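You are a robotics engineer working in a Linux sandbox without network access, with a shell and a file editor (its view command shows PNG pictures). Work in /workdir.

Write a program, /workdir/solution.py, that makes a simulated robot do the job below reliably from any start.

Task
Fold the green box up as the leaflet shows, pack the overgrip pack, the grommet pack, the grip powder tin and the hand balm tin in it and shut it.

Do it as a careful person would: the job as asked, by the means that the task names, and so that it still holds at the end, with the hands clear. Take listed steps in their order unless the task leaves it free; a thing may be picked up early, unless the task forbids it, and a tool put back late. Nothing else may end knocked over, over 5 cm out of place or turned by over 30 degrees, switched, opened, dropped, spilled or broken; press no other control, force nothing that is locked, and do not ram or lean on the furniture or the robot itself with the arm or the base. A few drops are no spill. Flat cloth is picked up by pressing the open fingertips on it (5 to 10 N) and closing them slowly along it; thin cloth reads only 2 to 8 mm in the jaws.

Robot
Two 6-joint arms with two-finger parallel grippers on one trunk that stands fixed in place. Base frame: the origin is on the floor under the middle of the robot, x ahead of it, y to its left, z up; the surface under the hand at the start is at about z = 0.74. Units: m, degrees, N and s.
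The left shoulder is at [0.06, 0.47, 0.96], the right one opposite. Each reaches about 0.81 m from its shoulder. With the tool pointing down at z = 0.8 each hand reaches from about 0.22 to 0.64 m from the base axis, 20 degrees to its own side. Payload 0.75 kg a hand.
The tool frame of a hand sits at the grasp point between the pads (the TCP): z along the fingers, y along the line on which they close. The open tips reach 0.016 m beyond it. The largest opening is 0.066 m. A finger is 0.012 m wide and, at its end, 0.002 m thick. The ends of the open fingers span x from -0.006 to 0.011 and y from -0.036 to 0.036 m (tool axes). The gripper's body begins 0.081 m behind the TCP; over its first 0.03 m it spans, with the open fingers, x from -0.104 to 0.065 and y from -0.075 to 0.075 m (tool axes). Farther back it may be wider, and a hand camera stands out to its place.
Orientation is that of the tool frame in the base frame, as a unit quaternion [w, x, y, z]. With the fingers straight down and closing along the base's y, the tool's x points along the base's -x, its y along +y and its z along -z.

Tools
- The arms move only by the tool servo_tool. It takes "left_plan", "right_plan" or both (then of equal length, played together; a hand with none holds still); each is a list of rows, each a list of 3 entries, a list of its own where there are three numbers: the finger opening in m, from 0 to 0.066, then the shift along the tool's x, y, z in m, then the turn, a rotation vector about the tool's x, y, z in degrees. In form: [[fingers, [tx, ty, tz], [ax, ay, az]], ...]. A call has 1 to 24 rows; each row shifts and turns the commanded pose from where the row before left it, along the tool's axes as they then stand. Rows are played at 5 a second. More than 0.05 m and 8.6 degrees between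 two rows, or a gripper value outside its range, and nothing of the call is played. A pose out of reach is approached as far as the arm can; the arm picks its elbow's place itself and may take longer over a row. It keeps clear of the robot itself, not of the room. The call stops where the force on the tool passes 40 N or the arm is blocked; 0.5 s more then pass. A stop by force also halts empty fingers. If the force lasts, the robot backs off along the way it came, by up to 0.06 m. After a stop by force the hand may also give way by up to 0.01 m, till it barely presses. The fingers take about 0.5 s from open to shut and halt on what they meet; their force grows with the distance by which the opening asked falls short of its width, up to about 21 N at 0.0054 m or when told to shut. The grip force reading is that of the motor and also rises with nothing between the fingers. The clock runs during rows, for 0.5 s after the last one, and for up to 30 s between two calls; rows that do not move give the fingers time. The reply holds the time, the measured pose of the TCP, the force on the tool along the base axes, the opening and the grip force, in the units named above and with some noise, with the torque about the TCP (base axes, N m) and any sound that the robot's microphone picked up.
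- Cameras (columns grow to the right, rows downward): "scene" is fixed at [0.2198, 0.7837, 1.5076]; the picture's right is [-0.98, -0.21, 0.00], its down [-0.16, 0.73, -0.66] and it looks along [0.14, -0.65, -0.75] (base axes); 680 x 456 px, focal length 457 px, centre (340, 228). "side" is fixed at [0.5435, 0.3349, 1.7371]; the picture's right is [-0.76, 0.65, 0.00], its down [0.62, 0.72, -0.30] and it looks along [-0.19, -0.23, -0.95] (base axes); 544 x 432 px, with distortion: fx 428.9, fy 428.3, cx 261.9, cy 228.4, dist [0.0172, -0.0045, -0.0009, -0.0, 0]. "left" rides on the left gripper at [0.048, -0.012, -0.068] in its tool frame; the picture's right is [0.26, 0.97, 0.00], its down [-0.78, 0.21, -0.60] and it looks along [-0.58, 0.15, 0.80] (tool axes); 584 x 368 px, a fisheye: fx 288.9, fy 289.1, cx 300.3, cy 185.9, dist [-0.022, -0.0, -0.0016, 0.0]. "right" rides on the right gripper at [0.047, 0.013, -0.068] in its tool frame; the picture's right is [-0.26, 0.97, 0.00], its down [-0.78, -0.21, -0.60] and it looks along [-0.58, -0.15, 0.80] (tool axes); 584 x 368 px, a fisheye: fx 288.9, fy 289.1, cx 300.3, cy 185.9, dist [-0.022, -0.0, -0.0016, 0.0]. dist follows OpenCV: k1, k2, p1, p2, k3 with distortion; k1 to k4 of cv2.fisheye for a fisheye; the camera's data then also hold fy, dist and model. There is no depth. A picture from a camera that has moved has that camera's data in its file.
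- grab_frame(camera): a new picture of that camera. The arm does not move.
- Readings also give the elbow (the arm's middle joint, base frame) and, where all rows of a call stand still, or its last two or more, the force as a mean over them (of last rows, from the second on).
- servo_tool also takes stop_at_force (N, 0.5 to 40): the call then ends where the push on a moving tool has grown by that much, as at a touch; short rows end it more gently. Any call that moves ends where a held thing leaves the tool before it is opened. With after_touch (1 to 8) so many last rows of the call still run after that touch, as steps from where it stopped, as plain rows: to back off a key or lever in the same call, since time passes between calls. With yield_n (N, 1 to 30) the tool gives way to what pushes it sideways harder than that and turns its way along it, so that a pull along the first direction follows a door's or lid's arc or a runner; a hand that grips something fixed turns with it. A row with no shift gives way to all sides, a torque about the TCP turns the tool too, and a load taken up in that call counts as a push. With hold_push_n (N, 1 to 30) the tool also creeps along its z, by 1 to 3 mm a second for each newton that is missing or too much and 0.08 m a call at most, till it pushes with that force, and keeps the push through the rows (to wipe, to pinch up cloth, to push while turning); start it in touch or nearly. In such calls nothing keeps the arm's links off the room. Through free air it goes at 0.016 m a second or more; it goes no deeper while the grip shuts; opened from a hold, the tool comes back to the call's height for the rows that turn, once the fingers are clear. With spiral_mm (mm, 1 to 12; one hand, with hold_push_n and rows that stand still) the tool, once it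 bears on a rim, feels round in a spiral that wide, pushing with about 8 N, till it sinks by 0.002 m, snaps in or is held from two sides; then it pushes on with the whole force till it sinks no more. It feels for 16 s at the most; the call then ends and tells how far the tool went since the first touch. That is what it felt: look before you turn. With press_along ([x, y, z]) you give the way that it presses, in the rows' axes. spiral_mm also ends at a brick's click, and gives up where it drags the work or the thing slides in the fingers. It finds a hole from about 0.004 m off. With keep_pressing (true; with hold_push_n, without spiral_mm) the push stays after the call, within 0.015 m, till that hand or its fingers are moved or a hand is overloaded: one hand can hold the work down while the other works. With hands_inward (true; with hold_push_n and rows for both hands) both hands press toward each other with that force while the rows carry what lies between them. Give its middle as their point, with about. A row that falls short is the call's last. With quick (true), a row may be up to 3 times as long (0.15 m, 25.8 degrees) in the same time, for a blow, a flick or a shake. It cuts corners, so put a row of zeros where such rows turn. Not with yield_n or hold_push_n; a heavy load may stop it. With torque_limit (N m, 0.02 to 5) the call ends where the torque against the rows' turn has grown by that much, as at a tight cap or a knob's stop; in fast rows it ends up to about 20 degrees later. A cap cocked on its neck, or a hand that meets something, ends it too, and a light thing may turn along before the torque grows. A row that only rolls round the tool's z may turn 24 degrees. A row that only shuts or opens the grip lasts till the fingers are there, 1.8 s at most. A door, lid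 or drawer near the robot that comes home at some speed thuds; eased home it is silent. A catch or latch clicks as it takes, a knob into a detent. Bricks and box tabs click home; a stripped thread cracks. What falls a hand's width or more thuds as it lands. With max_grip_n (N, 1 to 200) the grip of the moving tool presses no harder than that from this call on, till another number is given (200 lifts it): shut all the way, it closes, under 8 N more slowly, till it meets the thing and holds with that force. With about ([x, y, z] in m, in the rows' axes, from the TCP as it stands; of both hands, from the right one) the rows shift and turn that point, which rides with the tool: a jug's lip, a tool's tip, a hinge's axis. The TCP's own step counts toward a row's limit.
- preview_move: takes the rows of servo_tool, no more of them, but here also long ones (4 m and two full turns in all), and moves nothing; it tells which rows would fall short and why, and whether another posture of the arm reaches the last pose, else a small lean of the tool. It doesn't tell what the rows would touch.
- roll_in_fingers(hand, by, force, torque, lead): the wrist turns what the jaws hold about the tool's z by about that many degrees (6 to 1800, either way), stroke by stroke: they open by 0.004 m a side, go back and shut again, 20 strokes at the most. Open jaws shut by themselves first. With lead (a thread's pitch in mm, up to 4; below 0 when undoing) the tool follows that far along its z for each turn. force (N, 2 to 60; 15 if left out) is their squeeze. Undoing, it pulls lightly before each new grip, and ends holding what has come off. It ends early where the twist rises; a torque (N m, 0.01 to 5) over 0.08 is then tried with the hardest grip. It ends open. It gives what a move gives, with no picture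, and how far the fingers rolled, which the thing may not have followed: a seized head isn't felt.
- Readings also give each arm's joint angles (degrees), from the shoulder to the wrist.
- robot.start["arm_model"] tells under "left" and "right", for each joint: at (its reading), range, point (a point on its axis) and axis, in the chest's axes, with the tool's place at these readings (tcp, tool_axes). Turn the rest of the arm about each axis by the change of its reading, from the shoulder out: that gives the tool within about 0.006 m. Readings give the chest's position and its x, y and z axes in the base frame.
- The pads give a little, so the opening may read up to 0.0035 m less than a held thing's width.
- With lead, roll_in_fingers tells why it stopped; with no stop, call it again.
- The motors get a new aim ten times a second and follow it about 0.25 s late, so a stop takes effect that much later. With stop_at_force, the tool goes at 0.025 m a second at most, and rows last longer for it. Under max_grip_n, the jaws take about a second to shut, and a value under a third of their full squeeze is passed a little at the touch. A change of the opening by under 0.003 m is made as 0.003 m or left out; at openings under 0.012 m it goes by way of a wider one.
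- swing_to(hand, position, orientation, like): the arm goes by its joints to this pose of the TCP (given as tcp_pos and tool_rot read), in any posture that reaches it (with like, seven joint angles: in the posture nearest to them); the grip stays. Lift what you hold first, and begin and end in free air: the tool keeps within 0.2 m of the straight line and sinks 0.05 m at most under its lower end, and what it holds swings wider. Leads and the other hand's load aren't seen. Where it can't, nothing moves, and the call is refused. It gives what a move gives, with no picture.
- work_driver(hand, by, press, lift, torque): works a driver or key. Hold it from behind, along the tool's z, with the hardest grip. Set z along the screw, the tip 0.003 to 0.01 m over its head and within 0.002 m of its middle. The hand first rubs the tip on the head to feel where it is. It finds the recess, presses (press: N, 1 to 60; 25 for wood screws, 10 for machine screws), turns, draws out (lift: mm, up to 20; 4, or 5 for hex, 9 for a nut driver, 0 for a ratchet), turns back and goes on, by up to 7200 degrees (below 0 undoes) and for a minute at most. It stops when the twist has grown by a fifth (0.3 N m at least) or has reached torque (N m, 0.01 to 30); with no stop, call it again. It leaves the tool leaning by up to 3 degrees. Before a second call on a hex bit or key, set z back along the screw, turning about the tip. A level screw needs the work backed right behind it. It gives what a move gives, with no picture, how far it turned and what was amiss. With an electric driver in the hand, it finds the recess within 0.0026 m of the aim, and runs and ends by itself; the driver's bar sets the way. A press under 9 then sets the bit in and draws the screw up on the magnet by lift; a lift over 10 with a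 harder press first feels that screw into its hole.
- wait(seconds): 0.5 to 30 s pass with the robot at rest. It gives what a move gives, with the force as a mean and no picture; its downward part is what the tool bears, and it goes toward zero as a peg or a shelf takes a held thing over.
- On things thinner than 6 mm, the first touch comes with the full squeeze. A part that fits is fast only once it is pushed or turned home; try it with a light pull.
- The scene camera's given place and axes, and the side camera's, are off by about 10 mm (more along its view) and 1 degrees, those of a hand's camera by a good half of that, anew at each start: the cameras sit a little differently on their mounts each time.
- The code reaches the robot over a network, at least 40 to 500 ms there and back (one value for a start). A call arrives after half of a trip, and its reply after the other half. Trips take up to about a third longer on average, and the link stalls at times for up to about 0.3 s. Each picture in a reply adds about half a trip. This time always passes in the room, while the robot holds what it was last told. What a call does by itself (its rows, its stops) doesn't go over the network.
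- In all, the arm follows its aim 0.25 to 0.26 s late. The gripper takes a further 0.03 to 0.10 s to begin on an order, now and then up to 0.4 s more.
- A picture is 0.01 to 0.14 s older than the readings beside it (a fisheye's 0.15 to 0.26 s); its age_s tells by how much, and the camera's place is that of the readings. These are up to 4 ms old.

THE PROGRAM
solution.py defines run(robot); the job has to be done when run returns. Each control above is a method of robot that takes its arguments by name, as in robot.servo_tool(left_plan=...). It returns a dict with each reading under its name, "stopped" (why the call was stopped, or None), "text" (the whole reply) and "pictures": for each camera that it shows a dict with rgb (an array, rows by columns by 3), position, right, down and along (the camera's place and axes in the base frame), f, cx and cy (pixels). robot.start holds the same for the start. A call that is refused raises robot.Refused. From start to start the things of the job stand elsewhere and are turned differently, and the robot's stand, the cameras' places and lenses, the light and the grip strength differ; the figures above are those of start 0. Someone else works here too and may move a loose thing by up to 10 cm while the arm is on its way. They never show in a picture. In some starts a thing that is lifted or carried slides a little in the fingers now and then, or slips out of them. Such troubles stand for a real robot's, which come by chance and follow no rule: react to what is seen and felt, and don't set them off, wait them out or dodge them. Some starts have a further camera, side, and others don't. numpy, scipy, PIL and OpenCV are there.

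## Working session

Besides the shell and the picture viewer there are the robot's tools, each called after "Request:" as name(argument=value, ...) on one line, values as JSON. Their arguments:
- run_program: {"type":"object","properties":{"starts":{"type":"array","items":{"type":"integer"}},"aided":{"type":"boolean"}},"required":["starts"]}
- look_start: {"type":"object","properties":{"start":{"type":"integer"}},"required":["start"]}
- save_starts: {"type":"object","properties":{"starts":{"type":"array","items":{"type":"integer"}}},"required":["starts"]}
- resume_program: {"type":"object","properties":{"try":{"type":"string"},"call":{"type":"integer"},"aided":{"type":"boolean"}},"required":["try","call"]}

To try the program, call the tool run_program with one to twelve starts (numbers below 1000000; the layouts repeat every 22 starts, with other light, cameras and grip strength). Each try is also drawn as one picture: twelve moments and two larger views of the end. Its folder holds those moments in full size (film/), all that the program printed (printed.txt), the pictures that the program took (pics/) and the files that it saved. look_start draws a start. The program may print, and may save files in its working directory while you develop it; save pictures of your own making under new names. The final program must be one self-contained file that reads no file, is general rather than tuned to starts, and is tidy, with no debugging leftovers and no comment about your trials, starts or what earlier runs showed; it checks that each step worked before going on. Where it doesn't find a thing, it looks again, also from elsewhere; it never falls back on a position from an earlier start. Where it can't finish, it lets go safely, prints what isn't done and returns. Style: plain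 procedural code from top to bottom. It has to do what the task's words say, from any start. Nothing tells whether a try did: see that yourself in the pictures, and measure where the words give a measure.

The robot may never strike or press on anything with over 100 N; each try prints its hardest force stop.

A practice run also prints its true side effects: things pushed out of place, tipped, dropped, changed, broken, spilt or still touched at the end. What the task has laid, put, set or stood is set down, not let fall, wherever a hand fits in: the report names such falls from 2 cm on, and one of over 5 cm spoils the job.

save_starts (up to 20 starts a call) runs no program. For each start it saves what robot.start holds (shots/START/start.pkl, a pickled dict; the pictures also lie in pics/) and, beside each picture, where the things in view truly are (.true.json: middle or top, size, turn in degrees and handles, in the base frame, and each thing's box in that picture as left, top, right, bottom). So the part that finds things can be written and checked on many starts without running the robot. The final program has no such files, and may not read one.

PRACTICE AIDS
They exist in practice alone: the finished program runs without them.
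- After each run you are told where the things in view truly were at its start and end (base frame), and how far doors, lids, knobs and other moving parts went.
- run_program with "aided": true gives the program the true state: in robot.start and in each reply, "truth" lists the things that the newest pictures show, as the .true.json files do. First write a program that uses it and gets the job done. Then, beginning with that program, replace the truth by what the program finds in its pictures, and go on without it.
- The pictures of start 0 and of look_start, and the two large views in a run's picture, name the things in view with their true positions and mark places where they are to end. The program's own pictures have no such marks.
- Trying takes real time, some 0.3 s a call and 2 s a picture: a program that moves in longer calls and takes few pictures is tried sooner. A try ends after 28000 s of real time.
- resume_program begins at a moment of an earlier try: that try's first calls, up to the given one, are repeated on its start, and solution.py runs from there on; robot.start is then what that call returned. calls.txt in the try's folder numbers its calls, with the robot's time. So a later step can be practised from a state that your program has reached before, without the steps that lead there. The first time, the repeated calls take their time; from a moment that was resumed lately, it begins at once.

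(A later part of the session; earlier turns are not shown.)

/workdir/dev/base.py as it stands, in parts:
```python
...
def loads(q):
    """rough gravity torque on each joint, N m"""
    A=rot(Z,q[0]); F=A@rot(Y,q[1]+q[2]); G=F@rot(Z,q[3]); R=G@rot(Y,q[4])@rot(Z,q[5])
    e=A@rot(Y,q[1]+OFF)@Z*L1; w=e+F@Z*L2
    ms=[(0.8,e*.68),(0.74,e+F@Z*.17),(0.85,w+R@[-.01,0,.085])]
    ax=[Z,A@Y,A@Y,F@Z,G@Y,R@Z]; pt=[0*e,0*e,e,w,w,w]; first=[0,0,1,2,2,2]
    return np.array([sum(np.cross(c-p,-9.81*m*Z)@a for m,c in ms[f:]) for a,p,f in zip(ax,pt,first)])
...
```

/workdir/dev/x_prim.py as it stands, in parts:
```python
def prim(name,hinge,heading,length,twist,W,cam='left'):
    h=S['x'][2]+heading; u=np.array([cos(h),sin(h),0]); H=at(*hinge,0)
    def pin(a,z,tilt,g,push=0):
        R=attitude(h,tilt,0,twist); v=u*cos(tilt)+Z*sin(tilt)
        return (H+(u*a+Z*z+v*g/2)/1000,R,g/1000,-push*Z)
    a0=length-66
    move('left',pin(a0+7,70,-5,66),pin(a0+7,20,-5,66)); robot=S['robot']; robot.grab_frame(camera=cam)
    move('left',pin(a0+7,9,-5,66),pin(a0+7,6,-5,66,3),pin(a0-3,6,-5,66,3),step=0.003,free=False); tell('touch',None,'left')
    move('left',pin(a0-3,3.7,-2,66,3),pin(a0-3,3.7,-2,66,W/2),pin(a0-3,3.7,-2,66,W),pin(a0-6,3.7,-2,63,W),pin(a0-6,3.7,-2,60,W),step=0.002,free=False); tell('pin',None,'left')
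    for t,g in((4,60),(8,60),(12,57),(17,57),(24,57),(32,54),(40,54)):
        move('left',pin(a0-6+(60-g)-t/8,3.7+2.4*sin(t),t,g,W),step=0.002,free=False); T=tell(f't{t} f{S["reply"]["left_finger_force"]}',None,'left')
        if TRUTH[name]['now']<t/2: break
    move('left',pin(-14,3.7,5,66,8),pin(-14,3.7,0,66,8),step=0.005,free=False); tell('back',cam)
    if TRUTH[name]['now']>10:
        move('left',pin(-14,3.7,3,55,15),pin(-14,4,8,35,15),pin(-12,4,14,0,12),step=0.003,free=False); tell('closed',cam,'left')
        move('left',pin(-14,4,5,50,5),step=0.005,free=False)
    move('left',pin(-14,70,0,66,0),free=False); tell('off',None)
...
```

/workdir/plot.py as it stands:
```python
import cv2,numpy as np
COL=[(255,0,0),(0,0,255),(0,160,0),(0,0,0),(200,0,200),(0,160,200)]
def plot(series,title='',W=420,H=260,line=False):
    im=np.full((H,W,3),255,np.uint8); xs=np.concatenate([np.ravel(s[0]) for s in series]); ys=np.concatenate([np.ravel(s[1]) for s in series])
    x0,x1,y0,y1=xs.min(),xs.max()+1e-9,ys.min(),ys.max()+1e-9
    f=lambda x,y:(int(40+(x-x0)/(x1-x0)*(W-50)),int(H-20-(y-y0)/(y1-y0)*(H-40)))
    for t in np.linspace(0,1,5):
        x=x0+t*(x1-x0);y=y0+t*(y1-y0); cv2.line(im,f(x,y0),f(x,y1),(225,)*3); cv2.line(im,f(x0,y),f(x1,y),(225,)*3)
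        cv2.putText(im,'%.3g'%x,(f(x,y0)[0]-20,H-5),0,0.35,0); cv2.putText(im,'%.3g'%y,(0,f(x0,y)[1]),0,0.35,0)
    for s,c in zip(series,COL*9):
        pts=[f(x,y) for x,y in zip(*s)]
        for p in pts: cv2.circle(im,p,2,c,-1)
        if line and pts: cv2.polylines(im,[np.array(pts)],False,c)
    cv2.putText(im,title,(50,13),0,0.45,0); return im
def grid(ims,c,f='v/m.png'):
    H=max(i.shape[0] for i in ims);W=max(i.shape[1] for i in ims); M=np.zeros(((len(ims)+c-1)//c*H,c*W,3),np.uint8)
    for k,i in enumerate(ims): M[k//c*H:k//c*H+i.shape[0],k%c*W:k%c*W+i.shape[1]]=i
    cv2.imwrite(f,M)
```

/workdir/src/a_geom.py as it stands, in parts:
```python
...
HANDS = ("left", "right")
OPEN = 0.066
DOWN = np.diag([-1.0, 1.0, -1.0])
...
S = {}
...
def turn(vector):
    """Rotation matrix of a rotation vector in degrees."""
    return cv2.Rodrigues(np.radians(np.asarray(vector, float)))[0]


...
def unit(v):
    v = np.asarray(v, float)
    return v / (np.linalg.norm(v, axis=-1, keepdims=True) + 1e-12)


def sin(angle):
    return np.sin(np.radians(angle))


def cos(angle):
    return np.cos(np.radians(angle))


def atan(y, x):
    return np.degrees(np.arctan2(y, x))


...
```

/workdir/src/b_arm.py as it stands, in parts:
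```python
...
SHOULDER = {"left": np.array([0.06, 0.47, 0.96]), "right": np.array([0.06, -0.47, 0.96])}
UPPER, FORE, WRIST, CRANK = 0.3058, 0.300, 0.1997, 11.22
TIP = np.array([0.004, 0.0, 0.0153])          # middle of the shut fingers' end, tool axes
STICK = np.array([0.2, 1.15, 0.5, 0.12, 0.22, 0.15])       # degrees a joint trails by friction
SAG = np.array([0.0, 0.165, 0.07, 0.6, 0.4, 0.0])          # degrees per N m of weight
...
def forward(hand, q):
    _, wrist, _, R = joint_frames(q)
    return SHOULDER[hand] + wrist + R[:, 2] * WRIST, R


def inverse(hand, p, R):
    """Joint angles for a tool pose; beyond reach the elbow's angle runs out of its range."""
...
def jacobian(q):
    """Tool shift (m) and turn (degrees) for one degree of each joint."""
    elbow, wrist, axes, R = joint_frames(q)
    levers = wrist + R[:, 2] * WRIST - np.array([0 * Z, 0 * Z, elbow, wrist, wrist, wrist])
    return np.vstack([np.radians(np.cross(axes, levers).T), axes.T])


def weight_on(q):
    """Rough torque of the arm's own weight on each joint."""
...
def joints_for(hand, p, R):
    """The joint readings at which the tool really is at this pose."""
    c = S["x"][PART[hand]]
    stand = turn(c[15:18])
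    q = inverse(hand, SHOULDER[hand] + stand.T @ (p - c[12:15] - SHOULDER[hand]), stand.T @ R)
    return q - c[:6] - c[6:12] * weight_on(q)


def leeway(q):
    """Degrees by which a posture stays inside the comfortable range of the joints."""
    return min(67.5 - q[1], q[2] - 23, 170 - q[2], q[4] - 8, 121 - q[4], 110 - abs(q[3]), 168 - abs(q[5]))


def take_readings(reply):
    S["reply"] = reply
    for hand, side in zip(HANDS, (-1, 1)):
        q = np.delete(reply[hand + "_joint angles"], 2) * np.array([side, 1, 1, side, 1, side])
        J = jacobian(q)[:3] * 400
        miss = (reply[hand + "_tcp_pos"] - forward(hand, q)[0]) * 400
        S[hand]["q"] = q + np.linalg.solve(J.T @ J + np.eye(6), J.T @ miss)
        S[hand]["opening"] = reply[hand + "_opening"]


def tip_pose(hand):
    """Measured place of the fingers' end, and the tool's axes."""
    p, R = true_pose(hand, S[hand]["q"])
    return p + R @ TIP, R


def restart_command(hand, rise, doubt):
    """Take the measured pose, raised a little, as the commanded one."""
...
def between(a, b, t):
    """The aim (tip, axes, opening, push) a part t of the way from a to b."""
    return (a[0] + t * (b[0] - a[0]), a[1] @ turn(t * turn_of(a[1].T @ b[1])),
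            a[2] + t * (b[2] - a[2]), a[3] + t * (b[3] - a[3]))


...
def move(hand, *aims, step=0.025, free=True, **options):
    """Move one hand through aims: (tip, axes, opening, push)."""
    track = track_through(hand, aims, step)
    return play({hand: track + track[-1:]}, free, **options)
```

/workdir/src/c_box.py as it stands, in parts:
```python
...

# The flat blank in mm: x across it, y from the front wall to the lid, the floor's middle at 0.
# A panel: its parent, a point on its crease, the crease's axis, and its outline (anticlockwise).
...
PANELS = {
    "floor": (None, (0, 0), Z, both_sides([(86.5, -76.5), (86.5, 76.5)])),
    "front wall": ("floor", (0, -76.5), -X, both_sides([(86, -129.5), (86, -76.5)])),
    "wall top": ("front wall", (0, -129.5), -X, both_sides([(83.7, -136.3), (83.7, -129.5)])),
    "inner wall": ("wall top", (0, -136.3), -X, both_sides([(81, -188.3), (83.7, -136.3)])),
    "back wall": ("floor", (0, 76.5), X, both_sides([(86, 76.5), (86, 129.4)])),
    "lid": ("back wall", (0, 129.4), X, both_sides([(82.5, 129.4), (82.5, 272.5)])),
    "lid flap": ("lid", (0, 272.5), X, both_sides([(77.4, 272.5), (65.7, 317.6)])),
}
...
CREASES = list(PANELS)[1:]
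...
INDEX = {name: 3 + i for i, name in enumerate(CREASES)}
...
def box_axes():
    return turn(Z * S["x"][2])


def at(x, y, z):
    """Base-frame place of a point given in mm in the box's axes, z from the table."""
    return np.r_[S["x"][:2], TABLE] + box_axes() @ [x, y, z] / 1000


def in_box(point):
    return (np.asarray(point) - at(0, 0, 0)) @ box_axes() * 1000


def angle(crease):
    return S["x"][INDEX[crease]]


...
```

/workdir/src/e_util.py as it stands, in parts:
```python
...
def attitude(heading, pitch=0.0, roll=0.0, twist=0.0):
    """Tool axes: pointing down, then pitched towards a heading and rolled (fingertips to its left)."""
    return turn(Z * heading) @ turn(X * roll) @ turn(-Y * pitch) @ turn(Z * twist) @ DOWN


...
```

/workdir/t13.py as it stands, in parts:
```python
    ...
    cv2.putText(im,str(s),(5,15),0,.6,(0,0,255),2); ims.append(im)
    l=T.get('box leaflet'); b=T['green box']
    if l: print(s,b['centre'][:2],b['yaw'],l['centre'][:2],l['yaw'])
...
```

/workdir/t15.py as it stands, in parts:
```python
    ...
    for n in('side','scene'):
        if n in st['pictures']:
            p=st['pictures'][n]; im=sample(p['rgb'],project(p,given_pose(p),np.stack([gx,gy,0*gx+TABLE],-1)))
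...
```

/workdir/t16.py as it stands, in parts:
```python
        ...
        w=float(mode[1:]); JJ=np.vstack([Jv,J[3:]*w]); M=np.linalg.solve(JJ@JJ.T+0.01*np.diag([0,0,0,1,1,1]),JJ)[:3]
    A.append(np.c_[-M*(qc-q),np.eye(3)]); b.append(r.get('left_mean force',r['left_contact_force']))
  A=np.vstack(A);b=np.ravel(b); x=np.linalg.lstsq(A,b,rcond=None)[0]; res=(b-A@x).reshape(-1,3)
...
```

```bash
cd /workdir && cat > dev/sim.py <<'E'
"""Local stand-in for the robot (dev only). Needs the src functions in the namespace (exec'ed by lsim.py)."""
import mujoco, pickle
from scipy.spatial.transform import Rotation as Rot
LAY=pickle.load(open('/workdir/layouts.pkl','rb'))
EDGE={0:.175,1:.21,2:.25,3:.21,4:.19,5:.215,6:.24,7:.21,8:.19,9:.19,10:.25,11:.19,12:.285,13:.17,14:.175,15:.215,16:.24,17:.24,18:.24,19:.18,20:.195,21:.18}
ITEM={'overgrip pack':(.45,.2,.7),'grommet pack':(.1,.35,.8),'grip powder tin':(.9,.8,.1),'hand balm tin':(.95,.95,.95)}
def fs(v): return ' '.join('%.6g'%x for x in np.ravel(v))
class Refused(Exception): pass
class Sim:
    Refused=Refused
    def __init__(s,start,k=None,mu=None,err=1.0,pose=None):
        rng=s.rng=np.random.default_rng(start); L=LAY[start%22]; s.startno=start
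        s.k=k=k or rng.uniform(.22,.36); s.mu=mu=mu or rng.uniform(.3,.42)
        s.kp=np.degrees(np.array([2.6,2.7,7,2.2,3,.6]))*np.exp(rng.normal(0,.12,6)); fr=np.radians(STICK)*s.kp*np.exp(rng.normal(0,.1,6))
        s.sag=SAG*(1+rng.normal(0,.04,6))
        assets=''; body=''; act=''; eq=''
        def fing(sg):
            v=[]
            for t in(0,95):
                for x in(-.8-.365*t,8.8+.2*t):
                    for y in(.101*t+.15,2.4+.427*t): v.append([x,sg*y,15.3-t])
            return np.array(v)/1000
        for sg in(1,-1): assets+=f'<mesh name="f{sg}" vertex="{fs(fing(sg))}"/>'
        for h in HANDS:
            def J(i,ax): return f'<joint name="{h}{i}" axis="{fs(ax)}" frictionloss="{fr[i]}" solreffriction=".004 1" solimpfriction=".999 .9999 .001" damping="{s.kp[i]*.09}" armature="{[.1,.4,.4,.14,.05,.02][i]}"/>'
            own='contype="2" conaffinity="5"' if h=='left' else 'contype="4" conaffinity="3"'
            e=np.array([sin(CRANK),0,cos(CRANK)])*UPPER
            def box(n,lo,hi): lo,hi=np.array(lo)/1000,np.array(hi)/1000; return f'<geom name="{h} {n}" type="box" pos="{fs((lo+hi)/2)}" size="{fs((hi-lo)/2)}" mass=".1" {own} rgba=".35 .35 .38 1"/>'
            F=''.join(f'<body gravcomp="1"><joint name="{h}f{sg}" type="slide" axis="0 {sg} 0" range="0 .0335" armature=".24" damping="60"/><geom name="{h} finger{sg}" type="mesh" mesh="f{sg}" mass=".08" {own} rgba="{".5 .3 .3" if sg>0 else ".3 .3 .5"} 1"/><geom name="{h} finger pad{sg}" type="box" pos=".004 {sg*.0008} .0053" size=".0048 .0008 .0098" mass="0" {own}/></body>' for sg in(1,-1))
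            body+=f'''<body pos="{fs(SHOULDER[h])}" gravcomp="1">{J(0,Z)}<geom type="sphere" size=".04" mass=".5" {own} rgba=".3 .3 .3 1"/><body gravcomp="1">{J(1,Y)}<geom name="{h} upper" type="capsule" fromto="0 0 0 {fs(e)}" size=".03" mass=".8" {own} rgba=".3 .3 .3 1"/>
<body pos="{fs(e)}" gravcomp="1">{J(2,Y)}<geom name="{h} fore" type="capsule" fromto="0 0 0 0 0 {FORE}" size=".033" mass=".5" {own} rgba=".3 .3 .3 1"/><body pos="0 0 {FORE}" gravcomp="1">{J(3,Z)}<geom size=".02" mass=".1" {own}/><body gravcomp="1">{J(4,Y)}<geom name="{h} wrist" type="capsule" fromto="0 0 0 0 0 .04" size=".033" mass=".1" {own} rgba=".3 .3 .3 1"/>
<body name="{h}" pos="0 0 {WRIST}" gravcomp="1">{J(5,Z)}{box("palm",[-35,-52,-135],[35,52,-81])}{box("d405",[-104,-23,-125],[-35,23,-81])}{box("fisheye",[30,-29,-95],[65,29,-62])}{F}</body></body></body></body></body></body>'''
            act+=''.join(f'<position joint="{h}{i}" kp="{s.kp[i]}"/>' for i in range(6))+f'<position joint="{h}f1" kp="{4*21/.0054}" forcerange="-42 42"/>'
            eq+=f'<joint joint1="{h}f1" joint2="{h}f-1" solref=".004 1" solimp=".999 .9999 .001"/>'
        def panel(n):
            nonlocal assets
            par,pt,ax,o=PANELS[n]; pp=np.array(PANELS[par][1] if par else (0,0)); o=np.array(o,float)-pt
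            if n=='inner wall': o[:,1]=np.maximum(o[:,1],-51)
            area=cv2.contourArea(np.float32(o))*1e-6
            g=f'name="{n}" mass="{area*.45}" priority="1" friction="{mu} .002 .0001" condim="3" solref=".005 1" solimp=".99 .999 .001" rgba=".2 .6 .35 1" conaffinity="7"'
            if len(o)==4 and abs(area*1e6-np.prod(np.ptp(o,axis=0)))<1: G=f'<geom type="box" pos="{fs(np.r_[o.mean(0),0]/1000)}" size="{fs(np.r_[np.ptp(o,axis=0),3]/2000)}" {g}/>'
            else: assets+=f'<mesh name="{n}" vertex="{fs([np.r_[p,z]/1000 for p in o for z in(-1.5,1.5)])}"/>'; G=f'<geom type="mesh" mesh="{n}" {g}/>'
            kids=''.join(panel(c) for c in PANELS if PANELS[c][0]==n)
            if not par: return G+kids
            return f'<body name="{n}" pos="{fs(np.r_[np.array(pt)-pp,0]/1000)}"><joint name="{n}" axis="{fs(ax)}" range="-.09 1.658" solreflimit=".005 1" solimplimit=".99 .999 .001" armature="2e-5" damping=".004"/>{G}{kids}</body>'
        b=L['green box']; pose=pose or (*b['centre'][:2],b['yaw'])
        body+=f'<body name="floor" pos="{pose[0]} {pose[1]} .7415" euler="0 0 {np.radians(pose[2])}"><freejoint name="box"/>{panel("floor")}</body>'
        for n,c in ITEM.items():
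            t=L[n]; sz=np.array(t['size'])/2
            body+=f'<body name="{n}" pos="{fs(t["centre"])}" euler="0 0 {np.radians(t["yaw"])}"><freejoint name="{n}"/><geom name="{n}" type="{"cylinder" if "tin" in n else "box"}" size="{fs(sz[1:] if "tin" in n else sz)}" mass=".03" friction=".6" condim="4" rgba="{fs(c)} 1" conaffinity="7"/></body>'
        t=L['goods board']; e=EDGE[start%22]
        body+=f'<geom name="board" type="box" pos="{fs(t["centre"][:2])} .744" size=".075 .12 .004" euler="0 0 {np.radians(t["yaw"])}" rgba=".55 .33 .15 1" conaffinity="7"/><geom name="table" type="box" pos="{e+.4} 0 .69" size=".4 .9 .05" friction=".8" rgba=".85 .75 .55 1" conaffinity="7"/><geom name="platform" type="box" pos="-.03 0 .785" size=".2 .7 .045" rgba=".2 .2 .22 1" conaffinity="7"/>'
        s.xml=f'<mujoco><compiler angle="radian"/><option timestep=".002" cone="elliptic" impratio="20" integrator="implicitfast" noslip_iterations="3"/><default><geom solref=".005 1" solimp=".99 .999 .001"/></default><asset>{assets}</asset><worldbody>{body}</worldbody><actuator>{act}</actuator><equality>{eq}</equality></mujoco>'
        m=s.m=mujoco.MjModel.from_xml_string(s.xml); d=s.d=mujoco.MjData(m)
        s.cj=np.array([m.joint(n).id for n in CREASES]); s.cq=m.jnt_qposadr[s.cj]
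        ln={'front wall':172,'wall top':167,'inner wall':167,'back wall':172,'lid':165,'lid flap':155}
        m.jnt_stiffness[s.cj]=[k/146*ln.get(n,48 if 'ear' in n else 130 if 'wing' in n else 146) for n in CREASES]
        s.rest=np.zeros(14); s.locked=False; s.notes={}; s.film=[]; s.sound=[]; s.hardest=0
        s.qa={h:m.joint(h+'0').qposadr[0] for h in HANDS}; s.off={h:rng.normal(0,1,6)*[.07,.07,.1,.2,.15,.3]*err for h in HANDS}
        s.cmd={}; s.qc={}; s.g={}; s.gc={}; s.lag={}; s.gmax=42*rng.uniform(.85,1.15)
        for h,p in zip(HANDS,([.34,.10,1.04],[.325,-.14,1.04])):
            s.cmd[h]=(np.array(p),DOWN.copy()); s.lag[h]=s.qc[h]=q=inverse(h,*s.cmd[h]); s.g[h]=s.gc[h]=OPEN
            d.qpos[s.qa[h]:s.qa[h]+8]=np.r_[np.radians(q+s.sag*weight_on(q)*.7),.033,.033]
        m.actuator_forcerange[[6,13]]=-s.gmax,s.gmax
        s.run(.5); s.start=s.reply()
    def angles(s): return np.degrees(s.d.qpos[s.cq])
    def run(s,T,goal=None):
        m,d=s.m,s.d; n=int(round(T/.02)); q0=dict(s.qc); sag={h:s.sag*weight_on(s.qc[h]) for h in HANDS}
        for i in range(n):
            for j,h in enumerate(HANDS):
                if goal and h in goal: s.qc[h]=q0[h]+(goal[h]-q0[h])*(i+1)/n
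                s.lag[h]=s.lag[h]+(s.qc[h]-s.lag[h])*.2; s.gc[h]+=np.clip(s.g[h]-s.gc[h],-.0026,.0026)
                d.ctrl[7*j:7*j+6]=np.radians(s.lag[h]+sag[h]); d.ctrl[7*j+6]=s.gc[h]/2
            mujoco.mj_step(m,d,10); a=s.angles()
            s.rest=np.maximum(s.rest,.58*(a-12)); s.rest+=np.maximum(0,.667*(a-12)-s.rest)*.02/4
            if not s.locked and abs(a[:3].sum()-270)<4 and abs(a[0]-90)<6: s.locked=True; s.sound.append('click'); s.rest[:3]=90; m.jnt_stiffness[s.cj[:3]]=3
            m.qpos_spring[s.cq]=np.radians(s.rest)
        s.watch()
    def contacts(s):
        out={}; f=np.zeros(6)
        for i in range(s.d.ncon):
            c=s.d.contact[i]; mujoco.mj_contactForce(s.m,s.d,i,f); a,b=[s.m.geom(g).name.replace(' pad','') for g in c.geom]
            w=c.frame.reshape(3,3).T@f[:3]
            if a>b: a,b,w=b,a,-w
            out[a,b]=out.get((a,b),0)+w
        return out
    def watch(s):
        s.F={h:np.zeros(3) for h in HANDS}
        for (a,b),w in s.contacts().items():
            n=np.linalg.norm(w); ab=a+'/'+b
            for h in HANDS: s.F[h]+=w*(b.startswith(h+' finger')-a.startswith(h+' finger'))
            arm=[x.split()[0] in HANDS and x not in PANELS for x in(a,b)]
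            if n>.02 and (all(arm) or any(x in ab for x in('palm','d405','fisheye','wrist','fore','upper','platform')) or 'board' in ab and not any(x in ab for x in ITEM)): s.notes[ab]=max(s.notes.get(ab,0),round(n,1))
        s.hardest=max(s.hardest,*[np.linalg.norm(f) for f in s.F.values()])
    def read_force(s,h):
        q=np.degrees(s.d.qpos[s.qa[h]:s.qa[h]+6]); j=7*HANDS.index(h)
        return -np.linalg.pinv(np.degrees(jacobian(q)[:3]).T)@s.d.actuator_force[j:j+6]
    def reply(s,stopped=None):
        r={'t':s.d.time,'stopped':stopped,'text':' '.join(s.sound),'pictures':{}}
        if s.sound: r['sound']=s.sound
        s.sound=[]
        for j,(h,side) in enumerate(zip(HANDS,(-1,1))):
            q=np.degrees(s.d.qpos[s.qa[h]:s.qa[h]+6])+s.off[h]; p,R=forward(h,q)
            r.update({h+'_joint angles':np.insert(q*[side,1,1,side,1,side],2,0).round(1),h+'_tcp_pos':p,h+'_opening':s.d.qpos[s.qa[h]+6:s.qa[h]+8].sum(),h+'_contact_force':s.read_force(h),h+'_mean force':s.read_force(h),h+'_finger_force':round(abs(s.d.actuator_force[7*j+6])/2,1)})
        R=s.d.body('floor').xmat.reshape(3,3)
        r['truth']=[dict(name='green box',centre=s.d.body('floor').xpos.copy(),yaw=round(atan(R[1,0],R[0,0]),1),tilt=round(np.degrees(np.arccos(min(1,R[2,2])))))]+[dict(name='green box '+n,now=a) for n,a in zip(CREASES,s.angles())]
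        for n in ITEM: R=s.d.body(n).xmat.reshape(3,3); r['truth'].append(dict(name=n,centre=s.d.body(n).xpos.copy(),yaw=atan(R[1,0],R[0,0])))
        r['truth'].append(LAY[s.startno%22]['goods board'])
        return r
    def servo_tool(s,left_plan=None,right_plan=None,max_grip_n=None,stop_at_force=None):
        plans={h:p for h,p in zip(HANDS,(left_plan,right_plan)) if p}; stopped=None
        for h in plans:
            if max_grip_n: s.m.actuator_forcerange[7*HANDS.index(h)+6]=-min(s.gmax,2*max_grip_n),s.gmax
        for i in range(len(list(plans.values())[0])):
            goal={}
            for h,plan in plans.items():
                g,sh,tu=plan[i]; p,R=s.cmd[h]; s.cmd[h]=(p+R@sh,R@turn(tu)); q=inverse(h,*s.cmd[h])
                goal[h]=np.clip(q,[-175,-104,12,-175,-105,-175],[175,70,178,175,126,175])-s.off[h]
                if g<=0: s.g[h]=-.006
                elif abs(g-s.g[h])>=.0015: s.g[h]=min(OPEN,s.g[h]+np.sign(g-s.g[h])*max(.003,abs(g-s.g[h])))
            s.run(.2,goal)
            if max(np.linalg.norm(f) for f in s.F.values())>38: stopped='force'; break
        s.run(.8); return s.reply(stopped)
    def wait(s,seconds): s.run(seconds); return s.reply()
    def grab_frame(s,camera): return s.reply()
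    def state(s): return pickle.dumps({k:v for k,v in s.__dict__.items() if k!='film'})
    def restore(s,b): s.__dict__.update(pickle.loads(b))
    def view(s,az,el,span=.36,at_=(0,0,.05),W=320,H=240,tag=''):
        b=s.d.body('floor'); R=b.xmat.reshape(3,3); R=turn(Z*atan(R[1,0],R[0,0])); c=b.xpos+R@at_
        f=-R@[cos(az)*cos(el),sin(az)*cos(el),sin(el)]; r=R@[-sin(az),cos(az),0]; dn=np.cross(f,r); D=.9
        u,v=np.meshgrid((np.arange(W)-W/2)/W*span/D,(np.arange(H)-H/2)/W*span/D); vec=unit(f+u[...,None]*r+v[...,None]*dn)
        gid=np.zeros(W*H,np.int32); dist=np.zeros(W*H); nor=np.zeros(W*H*3); s.m.geom_group[[s.m.geom(n).id for n in('platform','left upper','right upper','left fore','right fore')]]=3
        mujoco.mj_multiRay(s.m,s.d,c-f*D,vec.ravel(),np.array([1,1,1,0,0,0],np.uint8),1,-1,gid,dist,nor,W*H,5.)
        nor=nor.reshape(-1,3); sh=.55+.55*(nor@unit(-f*.6-dn*.7+r*.35)); im=np.where(gid[:,None]<0,1,s.m.geom_rgba[gid,:3]*sh[:,None]).reshape(H,W,3); g=gid.reshape(H,W)
        im[(g!=np.roll(g,1,0))|(g!=np.roll(g,1,1))]*=.45
        im=np.ascontiguousarray(np.clip(im[...,::-1]*255,0,255)).astype(np.uint8); cv2.putText(im,tag,(3,13),0,.45,(0,0,200),1); return im
E
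cat > lsim.py <<'E'
"""python lsim.py exp.py[,more.py] start [start...] : runs the experiment's run() in the local sim"""
import glob,sys,time,os
os.environ['OMP_NUM_THREADS']=os.environ['OPENBLAS_NUM_THREADS']='1'
for f in sorted(glob.glob('/workdir/src/*.py'))+['dev/dbg.py','dev/sim.py']+sys.argv[1].split(','): exec(compile(open(f).read(),f,'exec'))
from plot import grid
LOCAL=True
def shot(tag,*views,**k):
    if os.environ.get('V'):
        for v in views or [(-60,30)]: SIM.film.append(SIM.view(*v,tag=tag,**k))
for n in sys.argv[2:]:
    t=time.time(); SIM=Sim(int(n),**eval(os.environ.get('P','{}'))); print(f'--- start {n} k={SIM.k:.2f} mu={SIM.mu:.2f}')
    try: run(Counting(SIM))
    except RuntimeError as e: print('ERROR',e)
    print(f'sim {SIM.d.time:.0f}s real {time.time()-t:.0f}s hardest {SIM.hardest:.0f}',SIM.notes or '')
    if SIM.film: grid(SIM.film,int(os.environ['V']))
E
cat > dev/dbg.py <<'E'
import pickle, sys, os
np.set_printoptions(precision=1,suppress=True,linewidth=200)
SHORT={'front wall':'F','wall top':'T','inner wall':'I','back wall':'B','lid':'Lid','lid flap':'Fl','left side':'LS','right side':'RS','left front ear':'LFE','left back ear':'LBE','right front ear':'RFE','right back ear':'RBE','left lid wing':'LW','right lid wing':'RW'}
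TRUTH={}; LOG=[]; LOCAL=False; TOLD={}
def truth_of(reply):
    return {t['name'].replace('green box ',''):t for t in reply.get('truth') or []}
def shot(*a,**k): pass
def vs(v,f='%.0f'): return ','.join(f%x for x in v)
def tell(tag,*hands):
    T=TRUTH; b=T['green box']; now={SHORT[n]:T[n]['now'] for n in SHORT if n in T}
    now.update(x=b['centre'][0]*1000,y=b['centre'][1]*1000,yaw=b['yaw'],tilt=b['tilt'])
    s=' '.join(f"{n}={v:.0f}" for n,v in now.items() if abs(v-TOLD.get(n,0))>1.2); TOLD.update({n:v for n,v in now.items() if abs(v-TOLD.get(n,0))>1.2})
    for h in hands: s+=f" |{h[0]} miss {vs(in_box(tip_pose(h)[0])-in_box(S[h]['aim'][0]))} g{S[h]['opening']*1000:.0f}/{S['reply'][h+'_finger_force']:.0f}"+('' if LOCAL else f" F {vs(S['reply'][h+'_contact_force']@box_axes())}")
    if LOCAL:
        if hands: s+=' |'+' '.join(f"{SHORT.get(a,a)}/{SHORT.get(b,b)}:{np.linalg.norm(w):.0f}".replace('left finger','L').replace('right finger','R') for (a,b),w in SIM.contacts().items() if np.linalg.norm(w)>.6 and ('table' not in(a,b) or 'finger' in a+b))
        if SIM.notes: s+=f' !!{SIM.notes}'.replace('np.float64',''); SIM.notes={}
    print(f"[{S['reply']['t']:.0f}] {tag}: {s}",S['reply']['stopped'] or '',[v for k,v in S['reply'].items() if 'sound' in k or 'heard' in k] or '')
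class Counting:
    def __init__(s,r): s.r=r; s.start=r.start; s.Refused=r.Refused; TRUTH.clear(); TOLD.clear(); TRUTH.update(truth_of(r.start))
    def __getattr__(s,n):
        f=getattr(s.r,n)
        def g(**k):
            v=f(**k); S['calls']=S.get('calls',0)+1
            if v.get('truth'): TRUTH.update(truth_of(v))
            if not LOCAL: LOG.append(dict({k:x for k,x in v.items() if k!='pictures'},call=S['calls'],tool=n,camera=k.get('camera'),x=S['x'].copy(),cmd={h:S[h].get('command') for h in HANDS},aim={h:S[h].get('aim') for h in HANDS}))
            return v
        return g
def save(name):
    if LOCAL: pickle.dump(({k:v for k,v in S.items() if k!='robot'},SIM.state()),open(f'/workdir/st/{name}_{SIM.startno}.pkl','wb'))
    else: pickle.dump({k:v for k,v in S.items() if k!='robot'},open(name+'.pkl','wb')); print('saved',name,'call',S.get('calls'))
def load(robot,path):
    S.clear()
    if LOCAL: s,b=pickle.load(open(f'/workdir/st/{os.path.basename(path)[:-4]}_{SIM.startno}.pkl','rb')); SIM.restore(b); S.update(s)
    else: S.update(pickle.load(open(path,'rb')))
    S['robot']=robot; TRUTH.update(truth_of(S['reply']))
def quiet(f):
    def g(robot):
        try: f(Counting(robot))
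        except Exception:
            import traceback; print(traceback.format_exc()[-700:])
        pickle.dump(LOG,open('log.pkl','wb'))
        print('='*1600)
    return g
def true_box(): b=TRUTH['green box']; return np.r_[b['centre'][:2],b['yaw']]
def local_begin(robot):
    S.clear(); S.update(robot=robot,left={},right={},x=np.zeros(83),P=np.eye(83)*1e-8,fixed=[]); take_readings(robot.start)
    for h in HANDS: restart_command(h,0.008,0.008)
    S['bias']=np.zeros(3); cheat()
def cheat():
    S['x'][:3]=true_box()+S['bias']+(SIM.rng.normal(0,1,3)*[5e-4,5e-4,.15] if LOCAL else 0)
    for n in CREASES:
        if n in TRUTH: S['x'][INDEX[n]]=TRUTH[n]['now']
E
mkdir -p st; sed -i 's/^GIVE = .*/GIVE = np.array([0.37, 0.35, 0.15, 0.5, 0.4, 1.5])          # degrees per N m of push/' src/b_arm.py
cat > dev/y0.py <<'E'
def run(robot):
    local_begin(robot)
    for p in([.3,.3,.9],[.4,.2,.8],[.42,.3,.78],[.4,.2,.85]):
        move('left',(p,attitude(-30,10,0,40))); tell('m','left')
    shot('a',(-60,30,.7),(180,20,.7),(0,89,.7))
E
V=3 python lsim.py dev/y0.py 1
```

```text
--- start 1 k=0.29 mu=0.41
[3] m: x=375 y=30 yaw=4 |l miss 1,-1,-2 g66/0 |  
[6] m:  |l miss 1,-1,1 g66/0 |  
[8] m:  |l miss 0,-0,0 g66/0 |  
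[10] m:  |l miss 0,-0,0 g66/0 |  
sim 10s real 2s hardest 0 
```

View /workdir/v/m.png

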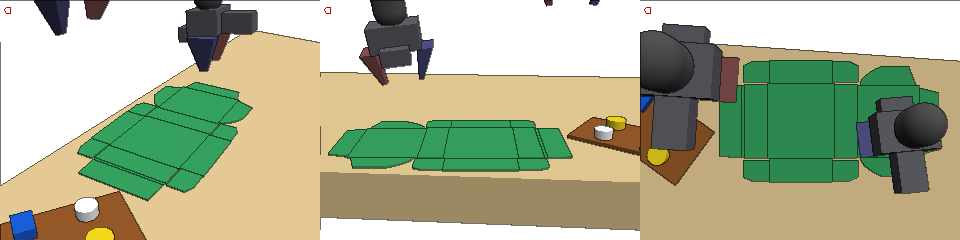

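```bash
cd /workdir
cat > src/e_util.py <<'E'
# ---------------------------------------------------------------- basic moves

def attitude(heading, pitch=0.0, roll=0.0, twist=0.0):
    """Tool axes: pointing down, then pitched towards a heading and rolled (fingertips to its left)."""
    return turn(Z * heading) @ turn(X * roll) @ turn(-Y * pitch) @ turn(Z * twist) @ DOWN


def bearing(hand, point):
    return atan(*(point - SHOULDER[hand])[1::-1])


def tool(lean_x, lean_y, twist=0.0):
    """Tool axes on the box: fingertips leaning towards its x and y, closing along its y but for the twist."""
    return box_axes() @ turn(X * lean_y) @ turn(-Y * lean_x) @ turn(Z * twist) @ DOWN


def finger(point, axes, side, gap, push=(0, 0, 0)):
    """The aim that puts the inner edge of one fingertip (0: the middle between both) at a point of the box."""
    return at(*point) - side * axes[:, 1] * gap / 2000, axes, gap / 1000, box_axes() @ push


def room(hand, aim):
    return leeway(joints_for(hand, aim[0] - aim[1] @ TIP, aim[1]))


def easiest(hand, aim_at, choices, spare=2):
    """The first of the choices whose aim the hand reaches with ease, else the best."""
    return max(choices, key=lambda choice: min(room(hand, aim_at(choice)), spare))


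def raised(aim, height, opening=None):
    return aim[0] + Z * height / 1000, aim[1], aim[2] if opening is None else opening / 1000, np.zeros(3)


def fly(hand, aim, height):
    """Rise to a height in mm over the table, cross to above the aim and come down to it."""
    here = S[hand]["aim"]
    up, over = (raised(a, max(0, height - in_box(a[0])[2])) for a in (here, aim))
    move(hand, up, over, step=0.035)
    move(hand, raised(aim, 0), step=0.02)


def pause(seconds):
    take_readings(S["robot"].wait(seconds=seconds))


def pin(x, y, force=20):
    """Press the card onto the table with the right hand's open fingertips."""
    def aim_at(lean):
        return finger((x, y, 3.7 + 6 * sin(lean)), tool(0, lean, 90), 0, 56, -force * Z)

    aim = aim_at(easiest("right", aim_at, range(35, 53)))
    fly("right", raised(aim, 12), 45)
    move("right", raised(aim, 0), between(raised(aim, 0), aim, 0.5), aim, step=0.004, free=False)


def lift_off(hand, height=40):
    move(hand, raised(S[hand]["aim"], 3), raised(S[hand]["aim"], height), step=0.015)


def hook(hand, edge, out, hinge, axis, up_to, axes, force, height=60):
    """Catch a cut edge with one fingertip and swing it up about a crease, pressing on it end-on."""
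    edge, hinge = np.r_[edge, 1.0], np.r_[hinge, 1.0]
    side = np.sign(axes[:, 1] @ box_axes() @ out)
    fly(hand, finger(edge + 8 * out + 10 * Z, axes, side, 66), height)
    move(hand, finger(edge + 8 * out, axes, side, 66, -2 * Z), finger(edge, axes, side, 66, -2 * Z),
         finger(edge, axes, side, 66, -2 * Z - force * out), step=0.003, free=False)
    tell('hooked', hand)
    swings = [turn(axis * a) for a in np.linspace(0, up_to, 12)]
    move(hand, *[finger(hinge + R @ (edge - hinge), axes, side, 66, -force * R @ out) for R in swings], free=False)
    tell('up', hand); shot('hook')
    pause(1.5)
    top = hinge + swings[-1] @ (edge - hinge)
    move(hand, finger(top + swings[-1] @ out * 4, axes, side, 66), finger(top + swings[-1] @ out * 16, axes, side, 66), step=0.006)


E
cat > src/f_fold.py <<'E'
# ---------------------------------------------------------------- folding

FLANK = {-1: "left", 1: "right"}


def take_back_ear(sx):
    """Lift a back ear off the table and pinch it upright."""
    ear = FLANK[sx] + " back ear"
    hook("left", (116 * sx, 133.2), Y, (116 * sx, 73.3), X, 70, tool(0, -15), 5)
    look(); tell('ear')
    lean = easiest("left", lambda a: finger((104 * sx, 73, 15), tool(a, 0), 0, 0), range(0, 31, 5))
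    R = tool(lean, 0)
    end = 73.3 + 60 * cos(angle(ear))
    move("left", finger((104 * sx, end + 10, 60), tool(lean, -15), 1, 66), finger((104 * sx, end + 5, 12), tool(lean, -15), 1, 66))
    move("left", finger((104 * sx, 105, 22), tool(lean, -10), 1, 45), finger((104 * sx, 85, 38), R, 1, 20),
         finger((104 * sx, 73.3, 40), R, 0, 0), step=0.004, free=False)
    tell('pinched', 'left'); shot('pinched')


def drag(hand, pose):
    """Slide the box, held by one hand, to another place on the table."""
    tip, axes, opening, push = S[hand]["aim"]
    grip, own, start, aims = in_box(tip), box_axes().T @ axes, S["x"][:3].copy(), []
    for t in np.linspace(0.2, 1, 5):
        S["x"][:3] = start + t * (pose - start)
        aims.append((at(*grip), box_axes() @ own, opening, push))
    move(hand, *aims, step=0.008, free=False)


def raise_side(sx):
    """Swing a side up by its pinched back ear."""
    R = S["left"]["aim"][1]
    hinge = np.array([86.5 * sx, 73.3, 1.5])
    pad = R[:, 2] @ box_axes() * 6
    grip = in_box(S["left"]["aim"][0]) - pad
    path = [hinge + turn(-Y * sx * a) @ (grip - hinge) + pad for a in np.linspace(0, 92, 15)]
    move("left", *[finger(p, R, 0, 0, -5 * Z) for p in path], free=False)
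    pause(5)
    tell('side', 'left'); shot('side')
    move("left", finger(path[-1], R, 0, 0), finger(path[11], R, 0, 0), finger(path[9], R, 0, 0), finger(path[9] + 10 * Y, R, 0, 45), step=0.005, free=False)
    lift_off("left", 55)


E
cat > dev/y1.py <<'E'
def look(*a,**k): cheat()
def pose_for(front):
    t=TRUTH['goods board']; R=turn(Z*t['yaw']); e=EDGE[SIM.startno%22] if LOCAL else S['edge']
    pts=np.array([t['centre']+R@[a,b,0] for a in np.linspace(-.075,.075,9) for b in np.linspace(-.12,.12,13)])
    for cy in np.arange(0.12 if front>150 else 0.06,.4,.005):
        yaw=-15*np.clip((cy-.12)/.1,0,1) if front>150 else -8; cx=max(.36,e+.11)
        b=(pts-[cx,cy,0])@turn(Z*yaw)*1000
        if not((abs(b[:,0])<100)&(b[:,1]>-front)).any(): return np.array([cx,cy,yaw])+S['bias']
def sides():
    pin(40,-160); tell('pin','right')
    take_back_ear(1)
    lift_off('right'); drag('left',pose_for(200)); look(); tell('drag','left')
    pin(0,-55); tell(f'pin room {room("right",S["right"]["aim"]):.0f}','right')
    raise_side(1); look(); tell('rest')
    take_back_ear(-1); raise_side(-1); look(); tell('rest'); shot('end')
def run(robot):
    local_begin(robot)
    sides(); save('sides')
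E
V=4 python lsim.py dev/y1.py 2
```

```text
--- start 2 k=0.26 mu=0.34
ERROR the right hand does not reach
sim 1s real 0s hardest 0 
```

View /workdir/v/m.png

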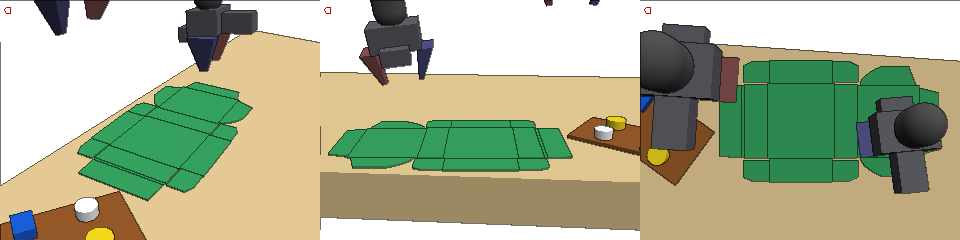

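```bash
cd /workdir && cat > dev/y0.py <<'E'
def run(robot):
    local_begin(robot); s=''
    for sx in(-1,1):
        p=(35*sx,-160,8)
        f=lambda l:finger(p,attitude(bearing('right',at(*p)),l),0,56)
        l=easiest('right',f,range(20,53)); e=at(116*sx,140,0)
        s+=f' | sx{sx} lean {l} room {room("right",f(l)):.0f} L {min(room("left",finger((116*sx,y,z),tool(0,-15),1,66)) for y,z in((140,1),(93,58))):.0f} earx {e[0]:.3f} edge {e[0]-EDGE[SIM.startno]:.3f}'
    S['x'][:3]=pose_for(200); f=lambda l:finger((0,-55,8),tool(0,l,90),0,56); l=easiest('right',f,range(20,53))
    print(SIM.startno,s,'A',vs(S['x'][:3]*[1000,1000,1]),l,round(room('right',f(l))),'B',vs(pose_for(135)*[1000,1000,1]))
E
python lsim.py dev/y1.py,dev/y0.py $(seq 0 21) | grep sx
```

```text
0  | sx-1 lean 20 room 15 L 24 earx 0.310 edge 0.135 | sx1 lean 20 room 17 L 23 earx 0.517 edge 0.342 A 360,190,-11 27 3 B 360,120,-8
1  | sx-1 lean 20 room 9 L 13 earx 0.250 edge 0.040 | sx1 lean 20 room 15 L 22 earx 0.482 edge 0.272 A 360,120,0 20 12 B 360,60,-8
2  | sx-1 lean 39 room 2 L 14 earx 0.275 edge 0.025 | sx1 lean 52 room -5 L 30 earx 0.505 edge 0.255 A 360,280,-15 52 -7 B 360,210,-8
3  | sx-1 lean 20 room 21 L 8 earx 0.232 edge 0.022 | sx1 lean 20 room 22 L 32 earx 0.463 edge 0.253 A 360,120,0 20 12 B 360,60,-8
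4  | sx-1 lean 20 room 8 L 6 earx 0.214 edge 0.024 | sx1 lean 28 room 2 L 29 earx 0.443 edge 0.253 A 360,260,-15 52 -1 B 360,185,-8Traceback (most recent call last):
  File "/workdir/lsim.py", line 11, in <module>
    t=time.time(); SIM=Sim(int(n),**eval(os.environ.get('P','{}'))); print(f'--- start {n} k={SIM.k:.2f} mu={SIM.mu:.2f}')
                       ~~~^^^^^^^^^^^^^^^^^^^^^^^^^^^^^^^^^^^^^^^^^
  File "dev/sim.py", line 51, in __init__
    t=L['goods board']; e=EDGE[start%22]
      ~^^^^^^^^^^^^^^^
KeyError: 'goods board'
```

```bash
cd /workdir && python -c "
import pickle
L=pickle.load(open('layouts.pkl','rb'))
for s,l in L.items():
    m=[n for n in('goods board','overgrip pack','grommet pack','grip powder tin','hand balm tin') if n not in l]
    if m: print(s,m,{n:(l[n]['centre'],l[n].get('yaw')) for n in l if 'green box ' not in n})
print(L[7]['goods board'],[ (n,L[7][n]['centre']) for n in L[7] if 'pack' in n or 'tin' in n])
"
```

```text
5 ['goods board'] {'green box': ([0.482, 0.248, 0.741], 5.0), 'overgrip pack': ([0.579, -0.022, 0.758], -86.0), 'grommet pack': ([0.584, -0.101, 0.758], -86.0), 'grip powder tin': ([0.474, -0.026, 0.758], -86.0), 'hand balm tin': ([0.479, -0.106, 0.758], -86.0)}
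12 ['goods board'] {'green box': ([0.463, 0.155, 0.741], 16.0), 'overgrip pack': ([0.544, -0.098, 0.758], -82.0), 'grommet pack': ([0.555, -0.178, 0.758], -82.0), 'grip powder tin': ([0.44, -0.111, 0.758], -82.0), 'hand balm tin': ([0.451, -0.19, 0.758], -82.0)}
21 ['goods board'] {'green box': ([0.317, 0.144, 0.741], -12.0), 'overgrip pack': ([0.442, -0.254, 0.758], -167.0), 'grommet pack': ([0.364, -0.272, 0.758], -167.0), 'grip powder tin': ([0.419, -0.151, 0.758], -167.0), 'hand balm tin': ([0.341, -0.17, 0.758], -167.0)}
{'name': 'goods board', 'centre': [0.386, -0.102, 0.746], 'size': [0.15, 0.24, 0.012], 'yaw': -65.0, 'tilt': 0, 'foot_top_z': [0.74, 0.752], 'box': [63, -30, 220, 138]} [('overgrip pack', [0.419, -0.044, 0.758]), ('grommet pack', [0.454, -0.116, 0.758]), ('grip powder tin', [0.324, -0.087, 0.758]), ('hand balm tin', [0.358, -0.159, 0.758])]
```

```bash
cd /workdir && python -c "
import pickle,numpy as np
L=pickle.load(open('layouts.pkl','rb'))
for s,l in L.items():
    if 'goods board' not in l:
        c=np.mean([l[n]['centre'] for n in('overgrip pack','grommet pack','grip powder tin','hand balm tin')],0)
        l['goods board']=dict(name='goods board',centre=[c[0],c[1],.746],yaw=l['overgrip pack']['yaw'])
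pickle.dump(L,open('layouts.pkl','wb'))
"; python lsim.py dev/y1.py,dev/y0.py $(seq 5 21) | grep sx
```

```text
5  | sx-1 lean 30 room 3 L 20 earx 0.354 edge 0.139 | sx1 lean 52 room 0 L 17 earx 0.585 edge 0.370 A 360,225,-15 38 2 B 360,150,-8
6  | sx-1 lean 20 room 18 L 5 earx 0.236 edge -0.004 | sx1 lean 20 room 7 L 30 earx 0.464 edge 0.224 A 360,170,-8 21 2 B 360,105,-8
7  | sx-1 lean 20 room 15 L 14 earx 0.260 edge 0.050 | sx1 lean 20 room 10 L 31 earx 0.490 edge 0.280 A 360,210,-14 32 2 B 360,150,-8
8  | sx-1 lean 20 room 5 L 29 earx 0.371 edge 0.181 | sx1 lean 22 room 2 L 12 earx 0.592 edge 0.402 A 360,210,-14 32 2 B 360,140,-8
9  | sx-1 lean 20 room 16 L 7 earx 0.205 edge 0.015 | sx1 lean 20 room 22 L 23 earx 0.420 edge 0.230 A 360,120,0 20 12 B 360,60,-8
10  | sx-1 lean 20 room 2 L 1 earx 0.240 edge -0.010 | sx1 lean 44 room 2 L 26 earx 0.453 edge 0.203 A 360,125,-1 20 11 B 360,70,-8
11  | sx-1 lean 20 room 22 L 10 earx 0.257 edge 0.067 | sx1 lean 20 room 16 L 30 earx 0.489 edge 0.299 A 360,195,-11 28 3 B 360,130,-8
12  | sx-1 lean 20 room 12 L 12 earx 0.312 edge 0.027 | sx1 lean 28 room 3 L 24 earx 0.535 edge 0.250 A 395,135,-2 20 4 B 395,75,-8
13  | sx-1 lean 20 room 22 L -5 earx 0.153 edge -0.017 | sx1 lean 20 room 17 L 16 earx 0.370 edge 0.200 A 360,170,-8 21 2 B 360,105,-8
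14  | sx-1 lean 20 room 9 L 11 earx 0.309 edge 0.134 | sx1 lean 35 room 2 L 27 earx 0.520 edge 0.345 A 360,120,0 20 12 B 360,60,-8
15  | sx-1 lean 20 room 14 L 3 earx 0.232 edge 0.017 | sx1 lean 27 room 3 L 21 earx 0.435 edge 0.220 A 360,135,-2 20 9 B 360,80,-8
16  | sx-1 lean 20 room 19 L 9 earx 0.283 edge 0.043 | sx1 lean 20 room 4 L 28 earx 0.502 edge 0.262 A 360,120,0 20 12 B 360,60,-8
17  | sx-1 lean 30 room 2 L 1 earx 0.229 edge -0.011 | sx1 lean 52 room -4 L 25 earx 0.439 edge 0.199 A 360,230,-15 40 2 B 360,165,-8
18  | sx-1 lean 20 room 20 L 13 earx 0.248 edge 0.008 | sx1 lean 20 room 23 L 29 earx 0.475 edge 0.235 A 360,135,-2 20 9 B 360,70,-8
19  | sx-1 lean 20 room 9 L 2 earx 0.162 edge -0.018 | sx1 lean 20 room 15 L 23 earx 0.392 edge 0.212 A 360,120,0 20 12 B 360,60,-8
20  | sx-1 lean 20 room 22 L 7 earx 0.258 edge 0.063 | sx1 lean 20 room 11 L 31 earx 0.483 edge 0.288 A 360,145,-4 20 7 B 360,80,-8
21  | sx-1 lean 52 room -46 L 14 earx 0.291 edge 0.111 | sx1 lean 52 room -46 L 30 earx 0.066 edge -0.114 A 360,125,-1 20 11 B 360,70,-8
```

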